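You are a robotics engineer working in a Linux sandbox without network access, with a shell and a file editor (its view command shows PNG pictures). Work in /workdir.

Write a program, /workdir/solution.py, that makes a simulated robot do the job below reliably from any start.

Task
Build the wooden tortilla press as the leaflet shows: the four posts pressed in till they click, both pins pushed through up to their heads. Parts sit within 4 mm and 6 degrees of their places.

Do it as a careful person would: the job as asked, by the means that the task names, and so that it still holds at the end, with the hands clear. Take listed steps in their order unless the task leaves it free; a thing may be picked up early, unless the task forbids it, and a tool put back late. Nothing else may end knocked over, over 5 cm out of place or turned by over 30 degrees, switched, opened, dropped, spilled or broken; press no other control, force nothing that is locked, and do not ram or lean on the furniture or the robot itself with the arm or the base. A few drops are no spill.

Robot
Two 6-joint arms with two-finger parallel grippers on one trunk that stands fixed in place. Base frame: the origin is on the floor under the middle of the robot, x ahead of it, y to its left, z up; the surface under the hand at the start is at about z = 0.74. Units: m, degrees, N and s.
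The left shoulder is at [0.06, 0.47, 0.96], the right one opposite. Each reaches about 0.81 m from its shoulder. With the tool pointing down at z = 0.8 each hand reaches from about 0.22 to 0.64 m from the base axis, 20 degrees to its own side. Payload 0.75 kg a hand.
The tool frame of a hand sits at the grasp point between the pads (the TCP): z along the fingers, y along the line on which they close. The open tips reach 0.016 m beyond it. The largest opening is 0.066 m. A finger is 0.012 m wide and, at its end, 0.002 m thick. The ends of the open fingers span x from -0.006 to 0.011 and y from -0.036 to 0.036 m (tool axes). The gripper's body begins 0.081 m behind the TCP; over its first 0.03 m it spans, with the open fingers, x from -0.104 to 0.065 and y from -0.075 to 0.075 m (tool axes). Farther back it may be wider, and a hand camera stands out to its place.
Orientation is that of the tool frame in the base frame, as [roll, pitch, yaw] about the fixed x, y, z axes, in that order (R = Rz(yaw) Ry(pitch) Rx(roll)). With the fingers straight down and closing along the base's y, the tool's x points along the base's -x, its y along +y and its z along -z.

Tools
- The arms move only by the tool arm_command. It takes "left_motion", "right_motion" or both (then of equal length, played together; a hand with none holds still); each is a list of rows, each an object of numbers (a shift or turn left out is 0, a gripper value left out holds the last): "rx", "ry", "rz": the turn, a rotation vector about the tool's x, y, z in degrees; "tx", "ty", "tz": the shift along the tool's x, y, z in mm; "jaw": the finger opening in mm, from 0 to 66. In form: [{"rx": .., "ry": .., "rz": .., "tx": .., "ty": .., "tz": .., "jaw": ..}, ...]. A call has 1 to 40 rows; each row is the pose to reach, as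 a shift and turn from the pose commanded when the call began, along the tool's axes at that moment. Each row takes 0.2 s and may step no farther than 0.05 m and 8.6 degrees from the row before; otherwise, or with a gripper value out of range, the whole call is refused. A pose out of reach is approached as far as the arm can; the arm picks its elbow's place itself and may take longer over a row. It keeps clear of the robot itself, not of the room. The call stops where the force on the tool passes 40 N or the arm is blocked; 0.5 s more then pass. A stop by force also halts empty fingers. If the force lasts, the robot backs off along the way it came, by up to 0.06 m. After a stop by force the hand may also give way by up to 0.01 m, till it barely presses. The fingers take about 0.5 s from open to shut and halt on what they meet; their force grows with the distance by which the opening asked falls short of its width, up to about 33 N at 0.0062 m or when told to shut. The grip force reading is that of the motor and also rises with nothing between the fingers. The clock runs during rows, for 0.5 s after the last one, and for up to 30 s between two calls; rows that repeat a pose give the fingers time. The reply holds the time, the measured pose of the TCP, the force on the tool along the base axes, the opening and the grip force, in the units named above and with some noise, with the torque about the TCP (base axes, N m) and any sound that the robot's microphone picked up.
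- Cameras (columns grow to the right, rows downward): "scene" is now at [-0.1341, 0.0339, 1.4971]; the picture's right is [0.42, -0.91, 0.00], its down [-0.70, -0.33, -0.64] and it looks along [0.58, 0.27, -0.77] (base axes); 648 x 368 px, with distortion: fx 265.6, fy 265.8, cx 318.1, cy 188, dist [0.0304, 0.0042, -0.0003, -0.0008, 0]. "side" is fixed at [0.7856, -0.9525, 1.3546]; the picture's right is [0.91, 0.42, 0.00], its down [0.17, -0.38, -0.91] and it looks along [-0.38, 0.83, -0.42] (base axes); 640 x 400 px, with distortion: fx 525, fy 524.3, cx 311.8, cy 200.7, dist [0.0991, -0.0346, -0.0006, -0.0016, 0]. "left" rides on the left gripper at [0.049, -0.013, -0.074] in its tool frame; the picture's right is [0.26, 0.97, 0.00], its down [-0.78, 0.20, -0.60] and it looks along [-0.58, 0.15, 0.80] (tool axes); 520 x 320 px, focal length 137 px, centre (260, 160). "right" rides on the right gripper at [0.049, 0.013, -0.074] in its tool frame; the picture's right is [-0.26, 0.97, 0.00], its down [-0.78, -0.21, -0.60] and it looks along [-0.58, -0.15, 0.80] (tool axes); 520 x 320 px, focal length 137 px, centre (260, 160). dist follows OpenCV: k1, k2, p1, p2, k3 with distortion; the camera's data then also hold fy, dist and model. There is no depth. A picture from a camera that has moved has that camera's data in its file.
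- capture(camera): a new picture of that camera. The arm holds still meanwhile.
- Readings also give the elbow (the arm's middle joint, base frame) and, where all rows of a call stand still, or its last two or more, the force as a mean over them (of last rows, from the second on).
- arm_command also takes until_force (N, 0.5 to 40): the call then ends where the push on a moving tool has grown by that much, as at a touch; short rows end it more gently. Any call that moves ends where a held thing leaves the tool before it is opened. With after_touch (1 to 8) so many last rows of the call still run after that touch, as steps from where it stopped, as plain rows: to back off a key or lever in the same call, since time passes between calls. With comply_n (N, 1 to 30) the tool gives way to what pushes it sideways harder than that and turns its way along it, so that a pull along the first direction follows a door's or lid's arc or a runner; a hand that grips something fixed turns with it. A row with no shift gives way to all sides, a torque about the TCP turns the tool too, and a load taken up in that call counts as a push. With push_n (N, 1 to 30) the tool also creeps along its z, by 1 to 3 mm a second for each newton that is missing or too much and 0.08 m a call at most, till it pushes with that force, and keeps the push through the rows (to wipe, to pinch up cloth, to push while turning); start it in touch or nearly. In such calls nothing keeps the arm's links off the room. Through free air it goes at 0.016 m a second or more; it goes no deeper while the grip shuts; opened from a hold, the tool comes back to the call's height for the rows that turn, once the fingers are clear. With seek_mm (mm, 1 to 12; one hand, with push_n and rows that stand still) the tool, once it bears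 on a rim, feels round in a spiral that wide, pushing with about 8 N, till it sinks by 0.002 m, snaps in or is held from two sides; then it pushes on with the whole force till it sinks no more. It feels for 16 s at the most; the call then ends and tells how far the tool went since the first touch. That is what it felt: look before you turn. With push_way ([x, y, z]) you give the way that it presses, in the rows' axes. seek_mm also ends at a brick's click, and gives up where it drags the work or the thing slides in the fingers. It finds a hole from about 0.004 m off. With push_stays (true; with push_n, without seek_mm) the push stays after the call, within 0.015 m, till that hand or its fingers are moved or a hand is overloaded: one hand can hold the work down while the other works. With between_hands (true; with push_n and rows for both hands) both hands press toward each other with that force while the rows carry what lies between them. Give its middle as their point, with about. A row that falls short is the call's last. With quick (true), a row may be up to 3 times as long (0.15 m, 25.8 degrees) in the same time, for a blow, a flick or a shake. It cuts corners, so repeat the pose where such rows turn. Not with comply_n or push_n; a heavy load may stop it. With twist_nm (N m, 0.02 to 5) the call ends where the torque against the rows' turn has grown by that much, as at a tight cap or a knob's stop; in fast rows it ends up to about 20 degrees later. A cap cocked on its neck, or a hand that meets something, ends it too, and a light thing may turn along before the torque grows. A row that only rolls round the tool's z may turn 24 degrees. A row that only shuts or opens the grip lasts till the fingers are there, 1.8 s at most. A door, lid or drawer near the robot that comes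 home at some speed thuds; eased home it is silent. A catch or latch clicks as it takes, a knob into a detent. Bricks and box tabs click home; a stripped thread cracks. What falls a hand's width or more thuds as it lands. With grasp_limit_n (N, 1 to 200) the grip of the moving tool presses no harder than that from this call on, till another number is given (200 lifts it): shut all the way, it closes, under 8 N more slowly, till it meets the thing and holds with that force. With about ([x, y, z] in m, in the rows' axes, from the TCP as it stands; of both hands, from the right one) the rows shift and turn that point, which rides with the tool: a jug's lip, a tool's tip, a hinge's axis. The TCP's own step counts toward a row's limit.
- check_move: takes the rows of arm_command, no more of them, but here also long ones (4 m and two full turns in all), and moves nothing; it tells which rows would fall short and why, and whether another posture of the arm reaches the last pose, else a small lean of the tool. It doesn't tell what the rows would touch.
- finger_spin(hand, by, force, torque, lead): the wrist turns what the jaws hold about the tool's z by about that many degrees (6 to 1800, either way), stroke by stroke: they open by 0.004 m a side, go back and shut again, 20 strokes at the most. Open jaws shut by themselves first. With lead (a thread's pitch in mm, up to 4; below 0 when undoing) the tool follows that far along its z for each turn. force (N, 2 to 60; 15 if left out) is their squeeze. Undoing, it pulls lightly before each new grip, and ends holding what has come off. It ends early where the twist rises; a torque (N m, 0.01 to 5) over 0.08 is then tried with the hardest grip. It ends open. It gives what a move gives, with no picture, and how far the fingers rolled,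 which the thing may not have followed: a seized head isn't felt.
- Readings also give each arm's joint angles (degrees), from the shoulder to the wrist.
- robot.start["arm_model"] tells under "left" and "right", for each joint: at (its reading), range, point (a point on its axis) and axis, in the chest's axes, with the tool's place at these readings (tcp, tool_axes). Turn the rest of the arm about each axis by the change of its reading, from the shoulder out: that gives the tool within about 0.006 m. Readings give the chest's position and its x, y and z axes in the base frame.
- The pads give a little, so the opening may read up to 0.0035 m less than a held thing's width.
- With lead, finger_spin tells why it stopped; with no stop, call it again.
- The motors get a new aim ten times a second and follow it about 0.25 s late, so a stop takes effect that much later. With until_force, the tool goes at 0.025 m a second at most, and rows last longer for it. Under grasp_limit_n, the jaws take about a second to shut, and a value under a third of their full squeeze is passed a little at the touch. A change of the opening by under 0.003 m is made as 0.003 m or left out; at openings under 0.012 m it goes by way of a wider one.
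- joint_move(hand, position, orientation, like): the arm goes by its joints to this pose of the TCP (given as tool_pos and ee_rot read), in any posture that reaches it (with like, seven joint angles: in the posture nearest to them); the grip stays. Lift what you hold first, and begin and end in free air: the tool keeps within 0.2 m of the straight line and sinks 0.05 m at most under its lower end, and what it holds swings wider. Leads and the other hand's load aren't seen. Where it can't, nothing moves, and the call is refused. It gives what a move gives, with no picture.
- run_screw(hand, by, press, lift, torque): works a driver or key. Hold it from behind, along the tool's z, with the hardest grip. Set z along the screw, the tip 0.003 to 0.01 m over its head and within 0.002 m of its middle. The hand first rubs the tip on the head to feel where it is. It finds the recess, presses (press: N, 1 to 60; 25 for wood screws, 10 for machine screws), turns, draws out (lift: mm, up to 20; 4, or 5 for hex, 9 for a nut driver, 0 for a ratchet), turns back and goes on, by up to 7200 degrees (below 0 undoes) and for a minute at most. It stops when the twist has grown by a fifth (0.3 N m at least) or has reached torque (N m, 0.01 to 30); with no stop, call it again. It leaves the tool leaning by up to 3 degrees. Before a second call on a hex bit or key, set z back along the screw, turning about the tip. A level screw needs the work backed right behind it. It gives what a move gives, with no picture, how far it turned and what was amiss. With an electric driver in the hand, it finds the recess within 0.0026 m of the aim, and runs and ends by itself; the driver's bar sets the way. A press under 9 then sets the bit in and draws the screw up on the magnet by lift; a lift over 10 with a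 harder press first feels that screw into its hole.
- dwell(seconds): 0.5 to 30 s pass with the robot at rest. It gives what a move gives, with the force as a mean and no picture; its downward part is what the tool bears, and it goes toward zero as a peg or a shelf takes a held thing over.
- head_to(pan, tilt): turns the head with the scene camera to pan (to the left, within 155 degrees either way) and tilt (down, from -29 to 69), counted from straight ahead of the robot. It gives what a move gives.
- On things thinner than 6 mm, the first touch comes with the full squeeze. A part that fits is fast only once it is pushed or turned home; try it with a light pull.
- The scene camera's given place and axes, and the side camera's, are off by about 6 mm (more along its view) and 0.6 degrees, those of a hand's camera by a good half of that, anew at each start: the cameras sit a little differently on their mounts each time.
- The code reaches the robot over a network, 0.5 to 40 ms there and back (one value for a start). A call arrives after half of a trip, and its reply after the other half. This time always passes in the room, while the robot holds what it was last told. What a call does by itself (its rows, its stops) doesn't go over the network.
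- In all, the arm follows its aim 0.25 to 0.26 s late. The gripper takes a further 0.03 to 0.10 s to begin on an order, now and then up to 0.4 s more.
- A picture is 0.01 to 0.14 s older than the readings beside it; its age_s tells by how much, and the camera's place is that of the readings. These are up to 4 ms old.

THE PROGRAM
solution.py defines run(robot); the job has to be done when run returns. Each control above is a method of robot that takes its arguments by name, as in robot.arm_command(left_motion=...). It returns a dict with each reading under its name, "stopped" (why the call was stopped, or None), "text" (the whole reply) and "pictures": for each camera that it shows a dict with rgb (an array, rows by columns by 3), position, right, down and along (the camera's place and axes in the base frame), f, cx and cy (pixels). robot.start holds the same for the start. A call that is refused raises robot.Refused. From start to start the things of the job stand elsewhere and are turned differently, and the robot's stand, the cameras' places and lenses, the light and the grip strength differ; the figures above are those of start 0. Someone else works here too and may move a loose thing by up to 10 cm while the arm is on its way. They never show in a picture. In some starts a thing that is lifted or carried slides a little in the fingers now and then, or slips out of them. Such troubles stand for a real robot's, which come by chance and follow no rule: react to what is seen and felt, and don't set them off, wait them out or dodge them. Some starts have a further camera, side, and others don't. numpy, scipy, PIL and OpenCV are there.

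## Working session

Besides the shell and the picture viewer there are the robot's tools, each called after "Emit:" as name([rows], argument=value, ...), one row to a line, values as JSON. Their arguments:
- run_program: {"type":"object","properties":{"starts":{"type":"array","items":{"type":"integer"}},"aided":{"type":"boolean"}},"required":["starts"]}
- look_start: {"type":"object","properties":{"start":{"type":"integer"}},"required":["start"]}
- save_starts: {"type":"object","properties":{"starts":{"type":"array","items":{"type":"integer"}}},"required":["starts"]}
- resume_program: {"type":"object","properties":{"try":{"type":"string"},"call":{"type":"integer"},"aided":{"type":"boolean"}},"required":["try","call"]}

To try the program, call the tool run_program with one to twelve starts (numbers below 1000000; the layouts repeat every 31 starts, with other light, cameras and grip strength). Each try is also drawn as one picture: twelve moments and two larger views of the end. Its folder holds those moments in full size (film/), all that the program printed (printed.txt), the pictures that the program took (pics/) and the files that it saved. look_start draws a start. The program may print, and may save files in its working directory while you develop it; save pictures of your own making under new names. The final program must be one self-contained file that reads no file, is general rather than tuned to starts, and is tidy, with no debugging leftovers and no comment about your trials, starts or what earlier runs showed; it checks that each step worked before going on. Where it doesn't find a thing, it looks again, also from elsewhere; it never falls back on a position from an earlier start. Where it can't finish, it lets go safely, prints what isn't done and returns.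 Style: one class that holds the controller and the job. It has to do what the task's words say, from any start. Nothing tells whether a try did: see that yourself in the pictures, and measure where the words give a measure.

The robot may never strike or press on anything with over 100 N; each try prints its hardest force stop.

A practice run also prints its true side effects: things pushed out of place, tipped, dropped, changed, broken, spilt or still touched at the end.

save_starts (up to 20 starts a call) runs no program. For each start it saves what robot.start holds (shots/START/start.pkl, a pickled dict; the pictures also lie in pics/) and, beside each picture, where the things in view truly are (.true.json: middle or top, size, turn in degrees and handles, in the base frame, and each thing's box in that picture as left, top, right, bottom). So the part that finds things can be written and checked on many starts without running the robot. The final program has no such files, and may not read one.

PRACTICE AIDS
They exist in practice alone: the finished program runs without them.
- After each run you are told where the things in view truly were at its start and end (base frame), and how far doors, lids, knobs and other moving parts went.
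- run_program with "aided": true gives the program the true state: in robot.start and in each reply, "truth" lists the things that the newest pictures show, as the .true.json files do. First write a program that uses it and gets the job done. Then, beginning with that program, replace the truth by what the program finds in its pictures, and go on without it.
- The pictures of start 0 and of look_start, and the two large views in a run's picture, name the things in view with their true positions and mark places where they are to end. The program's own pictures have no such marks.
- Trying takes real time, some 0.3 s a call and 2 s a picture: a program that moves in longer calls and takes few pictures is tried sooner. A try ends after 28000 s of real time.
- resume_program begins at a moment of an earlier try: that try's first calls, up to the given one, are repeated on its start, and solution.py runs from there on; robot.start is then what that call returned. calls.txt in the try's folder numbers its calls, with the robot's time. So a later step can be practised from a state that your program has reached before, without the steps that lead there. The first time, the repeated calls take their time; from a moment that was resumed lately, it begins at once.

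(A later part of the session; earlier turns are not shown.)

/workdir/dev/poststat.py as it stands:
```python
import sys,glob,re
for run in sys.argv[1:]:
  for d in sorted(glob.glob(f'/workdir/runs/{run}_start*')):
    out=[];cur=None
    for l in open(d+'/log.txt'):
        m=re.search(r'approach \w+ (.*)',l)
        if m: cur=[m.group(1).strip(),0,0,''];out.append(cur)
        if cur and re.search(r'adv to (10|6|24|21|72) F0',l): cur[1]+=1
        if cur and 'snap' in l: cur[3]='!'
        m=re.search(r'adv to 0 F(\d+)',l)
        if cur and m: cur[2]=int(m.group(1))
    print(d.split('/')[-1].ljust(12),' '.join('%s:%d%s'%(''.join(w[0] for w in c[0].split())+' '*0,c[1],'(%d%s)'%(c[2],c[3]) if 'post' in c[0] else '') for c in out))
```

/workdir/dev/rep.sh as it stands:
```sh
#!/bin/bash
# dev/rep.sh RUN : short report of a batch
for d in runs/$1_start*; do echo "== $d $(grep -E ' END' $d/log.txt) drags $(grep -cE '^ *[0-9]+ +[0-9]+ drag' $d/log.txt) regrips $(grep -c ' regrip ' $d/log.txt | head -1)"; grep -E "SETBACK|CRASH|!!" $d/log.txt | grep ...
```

Emit:
run_program(starts=[62,63,67,70,80,81,90,78,84,89,72,68], aided=true)

```text
start 62: the program ran to its end; ended at 858 s after 556 calls; force stops 0; side effects: none; picture: runs/023_start62/film.png
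truly, at the start (base frame, m): press base middle [0.358, 0.222, 0.751], turned 93.0 degrees; top plate middle [0.314, 0.518, 0.763], turned -85.0 degrees; pressure block middle [0.628, -0.161, 0.757], turned 95.0 degrees; press lever middle [0.594, 0.592, 0.752], turned -154.0 degrees; steel pin middle [0.256, -0.053, 0.764], turned -90.0 degrees; steel pin middle [0.255, -0.125, 0.764], turned -90.0 degrees; short post middle [0.466, 0.045, 0.747], turned 132.0 degrees; short post middle [0.358, -0.144, 0.747], turned -112.0 degrees; tall post middle [0.527, 0.063, 0.747], turned -158.0 degrees; tall post middle [0.402, 0.036, 0.747], turned -48.0 degrees; pin rest middle [0.26, -0.089, 0.752], turned -90.0 degrees; slotted board middle [0.47, -0.09, 0.75], turned -90.0 degrees
truly, at the end (base frame, m): press base middle [0.347, 0.219, 0.751], turned 93.0 degrees; top plate middle [0.348, 0.203, 0.785], turned 93.0 degrees; pressure block middle [0.347, 0.218, 0.813], turned -87.0 degrees; press lever middle [0.347, 0.21, 0.841], turned 93.0 degrees; steel pin middle [0.352, 0.117, 0.793], turned 93.0 degrees; steel pin middle [0.342, 0.32, 0.841], turned 93.0 degrees; short post middle [0.328, 0.116, 0.777], turned 94.0 degrees; short post middle [0.375, 0.119, 0.777], turned -86.0 degrees; tall post middle [0.318, 0.319, 0.802], turned -87.0 degrees; tall post middle [0.365, 0.322, 0.802], turned 93.0 degrees
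The tortilla press is built.

start 63: the program ran to its end; ended at 744 s after 496 calls; force stops 0; side effects: none; picture: runs/023_start63/film.png
truly, at the start (base frame, m): press base middle [0.5, 0.086, 0.751], turned -96.0 degrees; top plate middle [0.364, 0.383, 0.763], turned -78.0 degrees; pressure block middle [0.621, -0.254, 0.757], turned 95.0 degrees; press lever middle [0.612, 0.391, 0.752], turned 92.0 degrees; steel pin middle [0.362, -0.132, 0.764], turned -88.0 degrees; steel pin middle [0.364, -0.203, 0.764], turned -88.0 degrees; short post middle [0.312, -0.296, 0.747], turned -105.0 degrees; short post middle [0.314, 0.153, 0.747], turned -91.0 degrees; tall post middle [0.407, -0.339, 0.747], turned -29.0 degrees; tall post middle [0.609, -0.362, 0.747], turned -90.0 degrees; pin rest middle [0.368, -0.167, 0.752], turned -88.0 degrees; slotted board middle [0.52, -0.19, 0.75], turned -90.0 degrees
truly, at the end (base frame, m): press base middle [0.501, 0.086, 0.751], turned -97.0 degrees; top plate middle [0.502, 0.102, 0.785], turned -97.0 degrees; pressure block middle [0.5, 0.087, 0.813], turned 82.0 degrees; press lever middle [0.501, 0.096, 0.841], turned -96.0 degrees; steel pin middle [0.512, 0.187, 0.793], turned -97.0 degrees; steel pin middle [0.489, -0.015, 0.842], turned -96.0 degrees; short post middle [0.489, 0.19, 0.777], turned -96.0 degrees; short post middle [0.536, 0.184, 0.777], turned 84.0 degrees; tall post middle [0.466, -0.012, 0.802], turned -96.0 degrees; tall post middle [0.512, -0.017, 0.802], turned -96.0 degrees
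The tortilla press is built.

start 67: the program ran to its end; ended at 741 s after 498 calls; force stops 0; side effects: none; picture: runs/023_start67/film.png
truly, at the start (base frame, m): press base middle [0.361, 0.235, 0.751], turned -100.0 degrees; top plate middle [0.289, 0.522, 0.763], turned -88.0 degrees; pressure block middle [0.449, -0.255, 0.757], turned 12.0 degrees; press lever middle [0.562, 0.519, 0.752], turned -125.0 degrees; steel pin middle [0.287, -0.04, 0.764], turned -95.0 degrees; steel pin middle [0.281, -0.112, 0.764], turned -95.0 degrees; short post middle [0.237, -0.189, 0.747], turned -86.0 degrees; short post middle [0.535, -0.237, 0.747], turned 158.0 degrees; tall post middle [0.567, -0.005, 0.747], turned 173.0 degrees; tall post middle [0.503, 0.05, 0.747], turned -68.0 degrees; slotted board middle [0.47, -0.09, 0.75], turned -90.0 degrees; pin rest middle [0.289, -0.076, 0.752], turned -95.0 degrees
truly, at the end (base frame, m): press base middle [0.363, 0.234, 0.751], turned -100.0 degrees; top plate middle [0.365, 0.249, 0.785], turned -100.0 degrees; pressure block middle [0.363, 0.234, 0.813], turned 80.0 degrees; press lever middle [0.365, 0.243, 0.841], turned -100.0 degrees; steel pin middle [0.381, 0.334, 0.792], turned -100.0 degrees; steel pin middle [0.346, 0.134, 0.842], turned -100.0 degrees; short post middle [0.404, 0.33, 0.777], turned -99.0 degrees; short post middle [0.358, 0.338, 0.777], turned -100.0 degrees; tall post middle [0.369, 0.13, 0.802], turned 80.0 degrees; tall post middle [0.322, 0.138, 0.802], turned 80.0 degrees
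The tortilla press is built.

start 70: the program ran to its end; ended at 821 s after 589 calls; force stops 0; side effects: none; picture: runs/023_start70/film.png
truly, at the start (base frame, m): press base middle [0.364, 0.187, 0.751], turned -109.0 degrees; top plate middle [0.311, 0.512, 0.763], turned -94.0 degrees; pressure block middle [0.388, -0.159, 0.757], turned -84.0 degrees; press lever middle [0.595, 0.476, 0.752], turned 139.0 degrees; steel pin middle [0.299, -0.026, 0.764], turned -119.0 degrees; steel pin middle [0.264, -0.088, 0.764], turned -119.0 degrees; short post middle [0.325, -0.248, 0.747], turned -143.0 degrees; short post middle [0.537, 0.104, 0.747], turned -179.0 degrees; tall post middle [0.555, 0.265, 0.747], turned 127.0 degrees; tall post middle [0.611, -0.111, 0.747], turned 94.0 degrees; pin rest middle [0.286, -0.06, 0.752], turned -119.0 degrees; slotted board middle [0.485, -0.123, 0.75], turned -97.0 degrees; leaflet middle [0.739, 0.145, 0.873], turned -84.0 degrees
truly, at the end (base frame, m): press base middle [0.393, 0.178, 0.751], turned -97.0 degrees; top plate middle [0.394, 0.194, 0.785], turned -98.0 degrees; pressure block middle [0.392, 0.179, 0.813], turned -99.0 degrees; press lever middle [0.394, 0.187, 0.841], turned -97.0 degrees; steel pin middle [0.406, 0.279, 0.793], turned -97.0 degrees; steel pin middle [0.38, 0.077, 0.842], turned 82.0 degrees; short post middle [0.383, 0.282, 0.777], turned 83.0 degrees; short post middle [0.43, 0.276, 0.777], turned -98.0 degrees; tall post middle [0.403, 0.074, 0.802], turned 83.0 degrees; tall post middle [0.357, 0.08, 0.802], turned -97.0 degrees
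The tortilla press is built.

start 80: the program ran to its end; ended at 798 s after 531 calls; force stops 0; side effects: none; picture: runs/023_start80/film.png
truly, at the start (base frame, m): press base middle [0.534, 0.204, 0.751], turned 164.0 degrees; top plate middle [0.405, 0.53, 0.763], turned -78.0 degrees; pressure block middle [0.612, -0.278, 0.755], turned -69.0 degrees; press lever middle [0.612, 0.528, 0.752], turned 69.0 degrees; steel pin middle [0.364, 0.011, 0.764], turned -100.0 degrees; steel pin middle [0.351, -0.06, 0.764], turned -100.0 degrees; short post middle [0.335, 0.309, 0.747], turned -93.0 degrees; short post middle [0.492, -0.017, 0.747], turned -177.0 degrees; tall post middle [0.404, -0.16, 0.747], turned 105.0 degrees; tall post middle [0.519, -0.254, 0.747], turned 67.0 degrees; pin rest middle [0.362, -0.025, 0.752], turned -100.0 degrees; slotted board middle [0.57, -0.09, 0.75], turned -90.0 degrees
truly, at the end (base frame, m): press base middle [0.531, 0.201, 0.751], turned 164.0 degrees; top plate middle [0.546, 0.196, 0.785], turned 164.0 degrees; pressure block middle [0.531, 0.2, 0.813], turned -16.0 degrees; press lever middle [0.54, 0.198, 0.841], turned 164.0 degrees; steel pin middle [0.628, 0.173, 0.793], turned 164.0 degrees; steel pin middle [0.433, 0.23, 0.842], turned 163.0 degrees; short post middle [0.621, 0.15, 0.777], turned 164.0 degrees; short post middle [0.635, 0.195, 0.777], turned 164.0 degrees; tall post middle [0.427, 0.207, 0.802], turned 164.0 degrees; tall post middle [0.44, 0.253, 0.802], turned -17.0 degrees
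The tortilla press is built.

start 81: the program ran to its end; ended at 745 s after 490 calls; force stops 0; side effects: none; picture: runs/023_start81/film.png
truly, at the start (base frame, m): press base middle [0.347, 0.329, 0.751], turned 65.0 degrees; top plate middle [0.38, 0.63, 0.763], turned -119.0 degrees; pressure block middle [0.6, 0.052, 0.757], turned 57.0 degrees; press lever middle [0.562, 0.549, 0.752], turned -87.0 degrees; steel pin middle [0.285, 0.06, 0.764], turned -89.0 degrees; steel pin middle [0.287, -0.012, 0.764], turned -89.0 degrees; short post middle [0.356, -0.087, 0.747], turned -74.0 degrees; short post middle [0.552, 0.356, 0.747], turned -169.0 degrees; tall post middle [0.286, 0.135, 0.747], turned 90.0 degrees; tall post middle [0.25, -0.071, 0.747], turned 28.0 degrees; pin rest middle [0.291, 0.024, 0.752], turned -89.0 degrees; slotted board middle [0.47, 0.01, 0.75], turned -90.0 degrees; leaflet middle [0.721, 0.378, 0.873], turned -85.0 degrees
truly, at the end (base frame, m): press base middle [0.344, 0.331, 0.751], turned 64.0 degrees; top plate middle [0.337, 0.318, 0.785], turned 64.0 degrees; pressure block middle [0.344, 0.332, 0.813], turned -116.0 degrees; press lever middle [0.34, 0.323, 0.841], turned 65.0 degrees; steel pin middle [0.387, 0.423, 0.841], turned 64.0 degrees; steel pin middle [0.3, 0.24, 0.793], turned 64.0 degrees; short post middle [0.321, 0.229, 0.777], turned 65.0 degrees; short post middle [0.278, 0.25, 0.777], turned -115.0 degrees; tall post middle [0.366, 0.433, 0.802], turned -115.0 degrees; tall post middle [0.409, 0.412, 0.802], turned -115.0 degrees
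The tortilla press is built.

start 90: the program ran to its end; ended at 825 s after 540 calls; force stops 0; side effects: none; picture: runs/023_start90/film.png
truly, at the start (base frame, m): press base middle [0.319, 0.07, 0.751], turned 89.0 degrees; top plate middle [0.354, 0.367, 0.763], turned 180.0 degrees; pressure block middle [0.567, -0.166, 0.757], turned -71.0 degrees; press lever middle [0.518, 0.253, 0.752], turned -78.0 degrees; steel pin middle [0.336, -0.137, 0.764], turned -103.0 degrees; steel pin middle [0.319, -0.206, 0.764], turned -103.0 degrees; short post middle [0.367, -0.336, 0.747], turned 81.0 degrees; short post middle [0.5, 0.04, 0.747], turned 137.0 degrees; tall post middle [0.592, -0.297, 0.747], turned 29.0 degrees; tall post middle [0.549, -0.037, 0.747], turned 118.0 degrees; pin rest middle [0.332, -0.173, 0.752], turned -103.0 degrees; slotted board middle [0.47, -0.19, 0.75], turned -90.0 degrees
truly, at the end (base frame, m): press base middle [0.314, 0.07, 0.751], turned 89.0 degrees; top plate middle [0.314, 0.054, 0.785], turned 89.0 degrees; pressure block middle [0.314, 0.07, 0.813], turned -91.0 degrees; press lever middle [0.315, 0.061, 0.841], turned 90.0 degrees; steel pin middle [0.313, -0.031, 0.793], turned 90.0 degrees; steel pin middle [0.316, 0.172, 0.842], turned 89.0 degrees; short post middle [0.337, -0.031, 0.777], turned -91.0 degrees; short post middle [0.29, -0.031, 0.777], turned -91.0 degrees; tall post middle [0.339, 0.172, 0.802], turned -91.0 degrees; tall post middle [0.292, 0.172, 0.802], turned -91.0 degrees
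The tortilla press is built.

start 78: the program ran to its end; ended at 705 s after 468 calls; force stops 0; side effects: none; picture: runs/023_start78/film.png
truly, at the start (base frame, m): press base middle [0.379, 0.094, 0.751], turned -93.0 degrees; top plate middle [0.292, 0.378, 0.763], turned -91.0 degrees; pressure block middle [0.582, -0.27, 0.757], turned -64.0 degrees; press lever middle [0.604, 0.415, 0.752], turned 165.0 degrees; steel pin middle [0.266, -0.138, 0.764], turned -62.0 degrees; steel pin middle [0.3, -0.201, 0.764], turned -62.0 degrees; short post middle [0.391, -0.139, 0.747], turned 1.0 degrees; short post middle [0.526, 0.109, 0.747], turned 167.0 degrees; tall post middle [0.576, -0.105, 0.747], turned 177.0 degrees; tall post middle [0.285, -0.38, 0.747], turned 174.0 degrees; pin rest middle [0.287, -0.167, 0.752], turned -62.0 degrees; slotted board middle [0.47, -0.19, 0.75], turned -90.0 degrees; leaflet middle [0.729, 0.032, 0.873], turned -85.0 degrees
truly, at the end (base frame, m): press base middle [0.384, 0.093, 0.751], turned -93.0 degrees; top plate middle [0.385, 0.109, 0.785], turned -93.0 degrees; pressure block middle [0.385, 0.094, 0.813], turned -93.0 degrees; press lever middle [0.384, 0.102, 0.841], turned -93.0 degrees; steel pin middle [0.389, 0.194, 0.793], turned -93.0 degrees; steel pin middle [0.379, -0.009, 0.842], turned -93.0 degrees; short post middle [0.365, 0.195, 0.777], turned -93.0 degrees; short post middle [0.412, 0.193, 0.777], turned 87.0 degrees; tall post middle [0.402, -0.01, 0.802], turned -93.0 degrees; tall post middle [0.355, -0.007, 0.802], turned 87.0 degrees
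The tortilla press is built.

start 84: the program ran to its end; ended at 731 s after 484 calls; force stops 0; side effects: none; picture: runs/023_start84/film.png
truly, at the start (base frame, m): press base middle [0.51, 0.171, 0.751], turned 90.0 degrees; top plate middle [0.379, 0.488, 0.763], turned -164.0 degrees; pressure block middle [0.547, -0.26, 0.757], turned 170.0 degrees; press lever middle [0.662, 0.582, 0.752], turned -108.0 degrees; steel pin middle [0.323, -0.038, 0.764], turned -79.0 degrees; steel pin middle [0.337, -0.109, 0.764], turned -79.0 degrees; short post middle [0.55, 0.356, 0.747], turned -138.0 degrees; short post middle [0.325, 0.099, 0.747], turned -33.0 degrees; tall post middle [0.416, -0.158, 0.747], turned -177.0 degrees; tall post middle [0.683, -0.175, 0.747], turned 155.0 degrees; pin rest middle [0.335, -0.073, 0.752], turned -79.0 degrees; slotted board middle [0.52, -0.09, 0.75], turned -90.0 degrees; leaflet middle [0.748, 0.18, 0.873], turned -94.0 degrees
truly, at the end (base frame, m): press base middle [0.5, 0.174, 0.751], turned 93.0 degrees; top plate middle [0.5, 0.159, 0.785], turned 93.0 degrees; pressure block middle [0.499, 0.175, 0.813], turned -87.0 degrees; press lever middle [0.5, 0.165, 0.841], turned 94.0 degrees; steel pin middle [0.505, 0.073, 0.793], turned 93.0 degrees; steel pin middle [0.494, 0.276, 0.842], turned 93.0 degrees; short post middle [0.482, 0.072, 0.777], turned 95.0 degrees; short post middle [0.529, 0.074, 0.777], turned -87.0 degrees; tall post middle [0.517, 0.277, 0.802], turned 93.0 degrees; tall post middle [0.47, 0.274, 0.802], turned 93.0 degrees
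The tortilla press is built.

start 89: the program ran to its end; ended at 710 s after 478 calls; force stops 0; side effects: none; picture: runs/023_start89/film.png
truly, at the start (base frame, m): press base middle [0.39, 0.307, 0.751], turned -3.0 degrees; top plate middle [0.355, 0.535, 0.763], turned 79.0 degrees; pressure block middle [0.478, 0.118, 0.757], turned 9.0 degrees; press lever middle [0.559, 0.567, 0.752], turned -89.0 degrees; steel pin middle [0.282, 0.028, 0.764], turned -88.0 degrees; steel pin middle [0.284, -0.043, 0.764], turned -88.0 degrees; short post middle [0.258, -0.154, 0.747], turned 52.0 degrees; short post middle [0.359, 0.159, 0.747], turned -105.0 degrees; tall post middle [0.382, -0.022, 0.747], turned -1.0 degrees; tall post middle [0.586, -0.066, 0.747], turned -175.0 degrees; pin rest middle [0.288, -0.007, 0.752], turned -88.0 degrees; slotted board middle [0.47, -0.04, 0.75], turned -90.0 degrees
truly, at the end (base frame, m): press base middle [0.392, 0.314, 0.751], turned -2.0 degrees; top plate middle [0.376, 0.315, 0.785], turned -2.0 degrees; pressure block middle [0.392, 0.314, 0.813], turned 178.0 degrees; press lever middle [0.383, 0.314, 0.841], turned -1.0 degrees; steel pin middle [0.493, 0.311, 0.842], turned -2.0 degrees; steel pin middle [0.29, 0.317, 0.792], turned -2.0 degrees; short post middle [0.289, 0.294, 0.777], turned -2.0 degrees; short post middle [0.291, 0.341, 0.777], turned 178.0 degrees; tall post middle [0.492, 0.287, 0.802], turned 178.0 degrees; tall post middle [0.494, 0.334, 0.802], turned 178.0 degrees
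The tortilla press is built.

start 72: the program ran to its end; ended at 727 s after 488 calls; force stops 0; side effects: none; picture: runs/023_start72/film.png
truly, at the start (base frame, m): press base middle [0.437, 0.165, 0.751], turned 5.0 degrees; top plate middle [0.427, 0.447, 0.763], turned -91.0 degrees; pressure block middle [0.559, 0.027, 0.757], turned 174.0 degrees; press lever middle [0.642, 0.44, 0.752], turned 115.0 degrees; steel pin middle [0.272, -0.173, 0.764], turned -87.0 degrees; steel pin middle [0.276, -0.245, 0.764], turned -87.0 degrees; short post middle [0.439, -0.048, 0.747], turned -48.0 degrees; short post middle [0.241, 0.057, 0.747], turned -58.0 degrees; tall post middle [0.346, -0.052, 0.747], turned -146.0 degrees; tall post middle [0.445, -0.004, 0.747], turned 116.0 degrees; pin rest middle [0.279, -0.209, 0.752], turned -87.0 degrees; slotted board middle [0.47, -0.19, 0.75], turned -90.0 degrees
truly, at the end (base frame, m): press base middle [0.437, 0.167, 0.751], turned 5.0 degrees; top plate middle [0.421, 0.166, 0.785], turned 5.0 degrees; pressure block middle [0.437, 0.167, 0.813], turned -175.0 degrees; press lever middle [0.428, 0.167, 0.841], turned 4.0 degrees; steel pin middle [0.336, 0.159, 0.793], turned 5.0 degrees; steel pin middle [0.538, 0.175, 0.841], turned -175.0 degrees; short post middle [0.334, 0.182, 0.777], turned 6.0 degrees; short post middle [0.338, 0.135, 0.777], turned -175.0 degrees; tall post middle [0.54, 0.153, 0.802], turned -175.0 degrees; tall post middle [0.536, 0.199, 0.802], turned 5.0 degrees
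The tortilla press is built.

start 68: the program ran to its end; ended at 922 s after 603 calls; force stops 0; side effects: none; picture: runs/023_start68/film.png
truly, at the start (base frame, m): press base middle [0.446, 0.178, 0.751], turned 90.0 degrees; top plate middle [0.368, 0.468, 0.763], turned -107.0 degrees; pressure block middle [0.583, 0.038, 0.757], turned -91.0 degrees; press lever middle [0.631, 0.412, 0.752], turned -146.0 degrees; steel pin middle [0.282, -0.064, 0.764], turned -86.0 degrees; steel pin middle [0.287, -0.136, 0.764], turned -86.0 degrees; short post middle [0.28, 0.171, 0.747], turned 26.0 degrees; short post middle [0.616, -0.112, 0.747], turned 175.0 degrees; tall post middle [0.614, 0.145, 0.747], turned 171.0 degrees; tall post middle [0.38, -0.228, 0.747], turned 162.0 degrees; pin rest middle [0.29, -0.1, 0.752], turned -86.0 degrees; slotted board middle [0.52, -0.14, 0.75], turned -90.0 degrees
truly, at the end (base frame, m): press base middle [0.444, 0.179, 0.751], turned 90.0 degrees; top plate middle [0.444, 0.164, 0.785], turned 90.0 degrees; pressure block middle [0.444, 0.179, 0.813], turned -90.0 degrees; press lever middle [0.443, 0.17, 0.841], turned 91.0 degrees; steel pin middle [0.444, 0.078, 0.792], turned 90.0 degrees; steel pin middle [0.443, 0.28, 0.842], turned 90.0 degrees; short post middle [0.468, 0.078, 0.777], turned -90.0 degrees; short post middle [0.421, 0.077, 0.777], turned -90.0 degrees; tall post middle [0.419, 0.28, 0.802], turned 91.0 degrees; tall post middle [0.466, 0.281, 0.802], turned 90.0 degrees
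The tortilla press is built.
```

```bash
cd /workdir && dev/rep.sh 023; ./py dev/poststat.py 023; cat dev/pinstat.py; ls runs/023_start62; cp -r src tmp/src_023
```

```text
== runs/023_start62 556   858 END [] drags 2 regrips 2
 45   122 SETBACK short post not where expected @ carry_out > insert > fetch > pick_up > pick > take > watch > doubt_about
== runs/023_start63 496   744 END [] drags 1 regrips 2
== runs/023_start67 498   741 END [] drags 2 regrips 2
 41   108 SETBACK short post not where expected @ carry_out > insert > fetch > pick_up > pick > take > watch > doubt_about
== runs/023_start68 603   922 END [] drags 3 regrips 4
159   322 SETBACK tall post not where expected @ carry_out > insert > fetch > pick_up > pick > take > watch > doubt_about
== runs/023_start70 589   821 END [] drags 0 regrips 4
 89   166 SETBACK short post not where expected @ carry_out > insert > fetch > pick_up > pick > take > watch > doubt_about
489   703 SETBACK the pin of the lever has not stayed in its place @ carry_out > appraise > appraise
== runs/023_start72 488   727 END [] drags 0 regrips 2
155   286    !! arm_command stopped in row 5 (right hand): the held thing left the tool; the commanded pose is now the measured one []
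155   286 SETBACK the tall post has slipped @ carry_out > insert > fetch > pick_up > pick > glide > follow > play > command > order
== runs/023_start78 468   705 END [] drags 1 regrips 2
== runs/023_start80 531   798 END [] drags 1 regrips 2
== runs/023_start81 490   745 END [] drags 2 regrips 2
== runs/023_start84 484   731 END [] drags 1 regrips 2
== runs/023_start89 478   710 END [] drags 1 regrips 2
 89   185 SETBACK short post not where expected @ carry_out > insert > fetch > pick_up > pick > take > watch > doubt_about
== runs/023_start90 540   825 END [] drags 1 regrips 2
155   303    !! arm_command stopped in row 1 (right hand): the held thing left the tool; the commanded pose is now the measured one []
155   303 SETBACK the tall post has slipped @ carry_out > insert > fetch > hand_over > travel > travel_to > follow > play > command > order
396   628    !! arm_command stopped in row 5 (left hand): the held thing left the tool; the commanded pose is now the measured one []
396   628 SETBACK the lever has slipped @ carry_out > insert > approach > travel > travel_to > follow > play > command > order
023_start62  gp1:1(9!) gp2:1(19!) rp1:0(9!) rp2:0(14!) tp:1 potp:1 pb:1 l:1 potl:1
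023_start63  gp1:1(9!) gp2:1(19!) rp1:1(9!) rp2:1(9!) tp:2 potp:1 pb:1 l:1 potl:1
023_start67  gp1:0(9!) gp2:0(19!) rp1:1(19!) rp2:1(14!) tp:0 potp:1 pb:1 l:1 potl:2
023_start68  gp1:1(9!) gp2:1(14!) rp1:1(9!) rp2:0(14!) tp:3 potp:2 pb:1 l:1 potl:1
023_start70  gp1:0(19!) gp2:0(14!) rp1:1(9!) rp2:1(24!) tp:0 potp:2 pb:1 l:2 potl:1 potl:2
023_start72  gp1:1(19!) gp2:0(19!) rp1:1(9!) rp2:1(9!) tp:1 potp:1 pb:1 l:1 potl:1
023_start78  gp1:0(9!) gp2:1(14!) rp1:1(3!) rp2:1(9!) tp:1 potp:1 pb:1 l:1 potl:1
023_start80  gp1:1(14!) gp2:1(9!) rp1:1(14!) rp2:1(19!) tp:1 potp:2 pb:1 l:1 potl:1
023_start81  gp1:0(14!) gp2:0(9!) rp1:0(14!) rp2:0(9!) tp:0 potp:1 pb:0 l:0 potl:2
023_start84  gp1:1(19!) gp2:1(9!) rp1:1(19!) rp2:1(24!) tp:1 potp:1 pb:1 l:1 potl:1
023_start89  gp1:0(9!) gp2:0(14!) rp1:1(14!) rp2:1(9!) tp:0 potp:1 pb:0 l:1 potl:1
023_start90  gp1:1(9!) gp2:1(9!) rp1:0(9!) rp2:0(19!) tp:1 potp:2 pb:1 l:0 l:1 potl:1
import sys,glob,re
for f in sorted(sum([glob.glob(f'runs/{r}_start*/log.txt') for r in sys.argv[1:]],[])):
    L=open(f).read().split('\n');i=0;ho=0;name=''
    for i,l in enumerate(L):
        if 'pick pin' in l: ho=0;grips=[]
        if 'hand_over' in l and 'pin' in l: ho+=1
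        if 'close: miss' in l: g=re.search(r'grip at (.*) w',l).group(1)
        if re.search(r'approach \w+ pin',l):
            j=i+1
            while j<len(L) and not re.search('slide|SETBACK',L[j]): j+=1
            seg=L[i:j]
            tries=sum('adv to 72' in x for x in seg)
            sp=[re.search(r'\*pin:(\S+ \S+)',x).group(1) for x in seg if re.search(r'\*pin:\d',x)][:2]
            d=[]
            for x in seg:
                m=re.search(r'mid est \[(.*?)\] true \[(.*?)\] yaw (\S+) tilt (\S+)',x)
                if m: e,t=[list(map(float,m.group(k).split())) for k in (1,2)];d.append('(%.1f %.1f %.1f y%s t%s)'%(e[0]-t[0],e[1]-t[1],e[2]-t[2],m.group(3),m.group(4)))
            print(f[5:-8].ljust(12),l.split()[0],l.split()[3][:1],l.split()[-1],'ho',ho,'tries',tries,'FAIL' if 'SETBACK' in L[min(j,len(L)-1)] else '',sp,*d[:2])
calls.txt
film
film.png
log.pkl
log.txt
pics
printed.txt
solution.py
```

View /workdir/runs/023_start70/film.png

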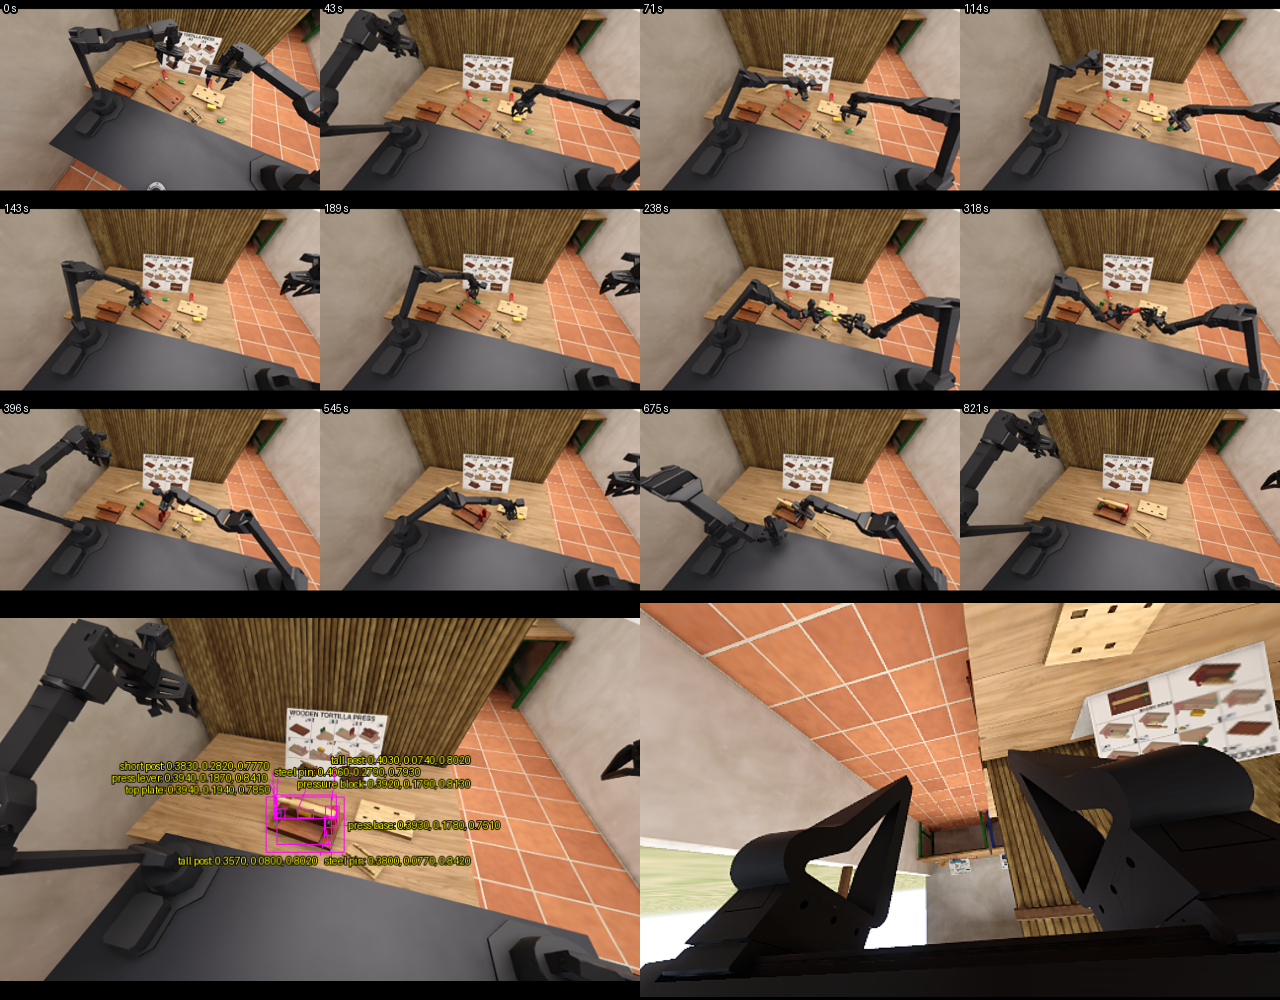

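```bash
cd /workdir && awk '$1>=455 && $1<=530' runs/023_start70/log.txt | cut -c1-230
```

```text
455   667   look left *base:0.74/123(0.1mm 0.1d) *pin:0.86/48(1.7mm 1.8d)
455   667 slide right 
456   670   adv to 63 F0: off [ -0.2 -74.2  -2.6] rot [-0.  -0.3  1.2] F [-1.4 -2.3 -2. ] w 6.6
457   670   look right *base:0.90/181(0.2mm 0.2d)
458   670   look left *base:0.72/124(0.2mm 0.1d) *pin:0.88/47(2.1mm 1.3d)
459   672   adv to 62 F2: off [ -0.9 -66.    1.5] rot [0.7 0.1 1. ] F [ 4.1 -4.3 -1.7] w 6.6
460   672   look right *base:0.87/180(0.2mm 0.3d)
461   672   look left *base:0.76/138(1.4mm 0.3d) *pin:0.81/42(2.0mm 0.7d)
462   675   adv to 61 F2: off [ -1.1 -66.    2.4] rot [ 1.  -0.   0.8] F [ 2.8 -4.7 -3.2] w 6.6
463   675   look right *base:0.91/185(0.5mm 0.3d)
464   675   look left *base:0.80/153(0.7mm 0.1d) *pin:0.84/40(0.6mm 0.4d)
465   677   adv to 61 F2: off [ -1.9 -67.7  -1.9] rot [1.  0.2 1.2] F [ 2.2 -5.   2.4] w 6.6
466   677   look right *base:0.91/185(0.2mm 0.3d)
467   677   look left *base:0.86/156(0.5mm 0.1d) rest:0.45/154[4mm 1d] *pin:0.89/40(2.0mm 1.3d)
468   680   adv to 61 F2: off [ -0.5 -66.3  -1.7] rot [ 1.1 -0.   1. ] F [ 5.1 -5.  -0.1] w 6.6
469   680   look right *base:0.90/180(0.4mm 0.4d)
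470   680   look left *base:0.91/160(0.8mm 0.2d) *pin:0.78/38(1.5mm 1.0d)
471   682   adv to 61 F2: off [ -2.2 -66.1  -0.6] rot [ 1.  -0.3  0.7] F [10.5 -6.5  0.4] w 6.6
472   682   look right *base:0.84/180(0.5mm 0.4d)
473   682   look left *base:0.99/161(0.7mm 0.1d) rest:0.46/153[5mm 1d] *pin:0.79/38(1.6mm 0.9d)
474   684   adv to 61 F2: off [ -1.8 -65.8   0.3] rot [ 1.  -0.2  0.8] F [ 6.7 -6.3  1.1] w 6.6
475   684   look right *base:0.87/172(0.9mm 0.2d)
476   684   look left *base:0.98/160(0.6mm 0.1d) *pin:0.76/36(1.4mm 0.8d)
477   686   adv to 61 F2: off [ -2.6 -65.2  -3.8] rot [ 0.9 -0.4  1. ] F [10.6 -8.   1.7] w 6.6
478   686   look right *base:0.91/168(1.0mm 0.2d)
479   686   look left *base:0.97/166(0.6mm 0.0d) rest:0.46/151[6mm 1d] *pin:0.81/35(1.7mm 1.0d)
479   686 release right
485   698   look left *base:0.98/168(0.7mm 0.2d) *pin:0.32/94(7.5mm 3.6d)[127mm 6d]
487   700   look left *base:0.90/97(0.6mm 0.1d) *pin:0.11/90(4.9mm 1.6d)[127mm 6d]
489   703   look left *base:0.90/76(0.8mm 0.2d) *pin:0.08/87(4.1mm 1.8d)[126mm 6d]
489   703 appraised pin of the lever False off [ -0.  -72.8  -0.2] rot [ 5.5 -0.  -0. ] mid est [101.7 -72.2  75.3] true [  95.  -158.3  -15. ] yaw -1 tilt 150 base [0.392, 0.178] -98.0
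489   703 SETBACK the pin of the lever has not stayed in its place @ carry_out > appraise > appraise
489   703 ATTEMPT lever
489   703 recover
489   703 withdraw left
491   705 withdraw right
493   706 regrip lever lever
495   711   look left *lever:0.89/201(0.4mm 0.5d)
497   712   look left *lever:0.85/198(1.0mm 0.4d)
502   717   close: miss [-1.2  1.1  0.2 -0.1 -0.1 -0.2] grip at [-106.    0.   12.] z [ 0.  0. -1.] w 0.03 cost 1.2
503   718   closed 29.1 33.1
503   718 lower left
505   719   look left *lever:0.75/140(1.8mm 0.9d) *base:1.00/64(0.5mm 0.2d)
505   719      mid est [-8.3 -0.2 82.3] true [-8.1 -0.1 83. ] yaw 0 tilt 1 base [0.392, 0.178] -98.0
507   720   look left *lever:0.73/140(0.0mm 0.2d) *base:1.00/65(0.5mm 0.2d)
507   720      mid est [-8.9 -0.1 83.4] true [-9.1 -0.3 84. ] yaw 0 tilt 1 base [0.392, 0.178] -98.0
508   722   adv to -2 F0: off [ 0.6 -0.2 -0.6] rot [ 0.2 -0.   0. ] F [1.1 0.9 1.8] w 29.1
508   722 release left
513   728   look left *lever:0.93/275(0.6mm 1.4d) *base:0.98/173(0.7mm 0.2d)
513   728 appraised lever True off [ 1.  -0.4 -0.7] rot [ 1.4  0.4 -0.1] mid est [-8.3 -0.3 80.1] true [-8.9 -1.3 79. ] yaw 0 tilt 0 base [0.392, 0.178] -98.0
513   728 ATTEMPT pin of the lever
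513   728 locate pin
513   728 confirm pin
515   731   look left 
515   731   detect pin 0.88 [224.5 102.6 746.9] [4mm 175d]
517   734   look left 
517   734   detect pin 0.85 [224.  104.4 747. ] [3mm 176d]
517   734 pick pin left
519   740   look left *pin:0.86/97(0.5mm 1.8d)
521   741   look left *pin:0.82/104(0.3mm 1.0d)
525   746   close: miss [-0.3  0.2 -0.1  0.1 -0.  -0. ] grip at [ 0. -7. 12.] z [ 0.  0. -1.] w 0.0185 cost 2.4
526   746   closed 17.7 32.6
528   748   look left 
528   748 approach left pin of the lever
```

```bash
cd /workdir && grep -n "appraised\|regrip\|ATTEMPT" runs/023_start68/log.txt | cut -c1-230; grep -h "appraised" runs/023_start*/log.txt | grep "pin.*True" | cut -c1-220
```

```text
1:  0     0 ATTEMPT green post 1
99: 99   204 ATTEMPT green post 2
137:156   292 ATTEMPT red post 1
142:159   322 ATTEMPT red post 1
180:206   383 ATTEMPT red post 2
228:285   501 ATTEMPT top plate
264:334   561 appraised top plate False off [-1.3  2.4  3.4] rot [ 1.   0.7 -0.7] mid est [-17.1   1.4  25.2] true [-16.  -1.  23.] yaw 0 tilt 0 base [0.446, 0.179] 90.0
265:334   561 ATTEMPT top plate
266:334   561 regrip top plate plate
279:356   584 appraised top plate True off [-0.4 -1.6 -0.6] rot [ 0.4 -0.2 -0.3] mid est [-16.1  -2.   22.6] true [-17.  -1.  23.] yaw 0 tilt 0 base [0.446, 0.179] 90.0
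280:356   584 ATTEMPT pin of the plate
305:387   629 appraised pin of the plate False off [ -0.2 -50.3   1.3] rot [ 3.7 -0.   0.8] mid est [-101.3  -49.8   29.3] true [-101.  -50.   30.] yaw 2 tilt 17 base [0.446, 0.179] 90.0
306:387   629 ATTEMPT pin of the plate
307:387   629 regrip pin of the plate pin
329:417   660 appraised pin of the plate True off [-0.1 -0.3  0. ] rot [ 0.  -0.   0.1] mid est [-101.7    0.1   31. ] true [-102.    0.   30.] yaw 0 tilt 15 base [0.445, 0.179] 90.0
330:417   660 ATTEMPT pressure block
375:491   783 appraised pressure block True off [ 0.5 -0.3 -0.1] rot [-1.2 -3.1  0.8] mid est [-0.7 -0.7 50.8] true [ 0. -1. 51.] yaw -1 tilt 0 base [0.445, 0.179] 90.0
376:491   783 ATTEMPT lever
401:522   825 appraised lever False off [-5.3 -0.8 -0.8] rot [-0.6 -0.7 -0. ] mid est [-14.6  -0.7  77.8] true [-14.   0.  79.] yaw -1 tilt 0 base [0.445, 0.179] 90.0
402:522   825 ATTEMPT lever
403:522   825 regrip lever lever
414:541   848 appraised lever True off [-0.2  0.3 -2. ] rot [-0.4  0.5 -0.2] mid est [-9.5  0.7 79. ] true [-9.  1. 79.] yaw 0 tilt 0 base [0.445, 0.179] 90.0
415:541   848 ATTEMPT pin of the lever
439:569   880 appraised pin of the lever False off [  0.  -51.8   1.2] rot [ 3.6  0.  -0.1] mid est [101.7 -51.3  78.3] true [101. -52.  78.] yaw 2 tilt 29 base [0.445, 0.179] 90.0
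440:569   880 ATTEMPT pin of the lever
441:569   880 regrip pin of the lever pin
461:595   910 appraised pin of the lever True off [-0.1  0.   0. ] rot [0.  0.  0.1] mid est [101.7   0.4  80. ] true [101.   1.  80.] yaw 0 tilt 22 base [0.444, 0.179] 90.0
358   568 appraised pin of the plate True off [-0.  -0.6  0. ] rot [0. 0. 0.] mid est [-101.7   -0.2   31. ] true [-101.    -0.2   31. ] yaw 0 tilt 17 base [0.351, 0.218] 91.0
548   848 appraised pin of the lever True off [-0.   0.3  0.1] rot [0.  0.  0.1] mid est [101.7   0.7  80. ] true [101.1  -0.3  79. ] yaw 0 tilt 15 base [0.347, 0.219] 93.0
344   542 appraised pin of the plate True off [0.2 0.  0.1] rot [ 0.  -0.  -0.1] mid est [-101.6    0.4   31.1] true [-101.7   -0.4   31. ] yaw 0 tilt 5 base [0.5, 0.086] -97.0
487   727 appraised pin of the lever True off [0.  0.3 0. ] rot [ 0.1 -0.   0.1] mid est [101.8   0.6  80. ] true [101.7   0.4  80. ] yaw 1 tilt 39 base [0.501, 0.086] -97.0
351   550 appraised pin of the plate True off [ 0.   0.3 -0. ] rot [ 0. -0. -0.] mid est [-101.7    0.6   31. ] true [-100.8   -0.2   30. ] yaw 0 tilt 15 base [0.362, 0.235] -101.0
489   727 appraised pin of the lever True off [ 0.1  0.  -0. ] rot [-0.  -0.  -0.1] mid est [101.8   0.4  80. ] true [101.4   0.6  80. ] yaw 0 tilt 37 base [0.363, 0.234] -100.0
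417   660 appraised pin of the plate True off [-0.1 -0.3  0. ] rot [ 0.  -0.   0.1] mid est [-101.7    0.1   31. ] true [-102.    0.   30.] yaw 0 tilt 15 base [0.445, 0.179] 90.0
595   910 appraised pin of the lever True off [-0.1  0.   0. ] rot [0.  0.  0.1] mid est [101.7   0.4  80. ] true [101.   1.  80.] yaw 0 tilt 22 base [0.444, 0.179] 90.0
342   523 appraised pin of the plate True off [0. 0. 0.] rot [0. 0. 0.] mid est [-101.7    0.4   31. ] true [-101.8   -0.9   31. ] yaw 0 tilt 2 base [0.365, 0.186] -110.0
580   807 appraised pin of the lever True off [0.1 0.1 0. ] rot [ 0.  -0.  -0.2] mid est [101.7   0.5  80. ] true [101.8  -0.6  80. ] yaw -1 tilt 149 base [0.393, 0.178] -97.0
341   533 appraised pin of the plate True off [-0.1  0.   0. ] rot [0.  0.  0.1] mid est [-101.8    0.4   31. ] true [-101.3    0.8   30. ] yaw 0 tilt 15 base [0.437, 0.167] 5.0
480   716 appraised pin of the lever True off [ 0.1 -0.9  0.1] rot [ 0.1 -0.  -0. ] mid est [101.7  -0.6  80. ] true [101.3  -0.8  79. ] yaw 0 tilt 105 base [0.437, 0.167] 5.0
328   519 appraised pin of the plate True off [ 0.   0.1 -0. ] rot [ 0.  -0.   0.1] mid est [-101.6    0.5   31. ] true [-101.2   -0.1   31. ] yaw 1 tilt 4 base [0.381, 0.094] -94.0
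458   687 appraised pin of the lever True off [ 0.1  0.2 -0. ] rot [0. 0. 0.] mid est [101.8   0.6  80. ] true [102.1   0.3  80. ] yaw 0 tilt 22 base [0.384, 0.093] -93.0
351   556 appraised pin of the plate True off [-0.1  0.   0.1] rot [0. 0. 0.] mid est [-101.8    0.4   31. ] true [-101.5    0.3   31. ] yaw 0 tilt 9 base [0.531, 0.203] 163.0
523   787 appraised pin of the lever True off [-0.   0.8  0. ] rot [ 0.  0. -0.] mid est [101.7   1.1  80. ] true [102.2  -0.9  80. ] yaw -1 tilt 48 base [0.531, 0.201] 164.0
340   548 appraised pin of the plate True off [-0.  -0.5  0. ] rot [ 0.  0. -0.] mid est [-101.7   -0.1   31. ] true [-101.5    0.6   30. ] yaw 0 tilt 14 base [0.345, 0.33] 64.0
482   734 appraised pin of the lever True off [-0.2  0.2  0.1] rot [ 0.1 -0.   0.1] mid est [101.6   0.5  80. ] true [101.5   1.7  79. ] yaw 0 tilt 15 base [0.344, 0.331] 64.0
333   527 appraised pin of the plate True off [-0.   0.6 -0. ] rot [0. 0. 0.] mid est [-101.7    1.    31. ] true [-101.    1.   31.] yaw 0 tilt 42 base [0.508, 0.171] 90.0
475   718 appraised pin of the lever True off [-0.   0.5 -0. ] rot [ 0. -0.  0.] mid est [101.7   0.9  80. ] true [102.2   0.7  80. ] yaw 0 tilt 30 base [0.5, 0.174] 93.0
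354   556 appraised pin of the plate True off [ 0.  -0.6  0. ] rot [ 0. -0.  0.] mid est [-101.6   -0.2   31. ] true [-101.2   -0.1   30. ] yaw 0 tilt 15 base [0.39, 0.309] -4.0
469   698 appraised pin of the lever True off [0.  0.3 0. ] rot [ 0. -0. -0.] mid est [101.7   0.6  80. ] true [101.    0.5  80. ] yaw 0 tilt 3 base [0.392, 0.314] -2.0
352   568 appraised pin of the plate True off [-0.  0.  0.] rot [ 0.  0. -0.] mid est [-101.7    0.4   31. ] true [-101.     1.2   31. ] yaw -1 tilt 13 base [0.317, 0.07] 89.0
530   805 appraised pin of the lever True off [ 0.1 -0.3  0. ] rot [0. 0. 0.] mid est [101.8   0.   80. ] true [102.   -0.2  80. ] yaw 0 tilt 80 base [0.314, 0.07] 89.0
```

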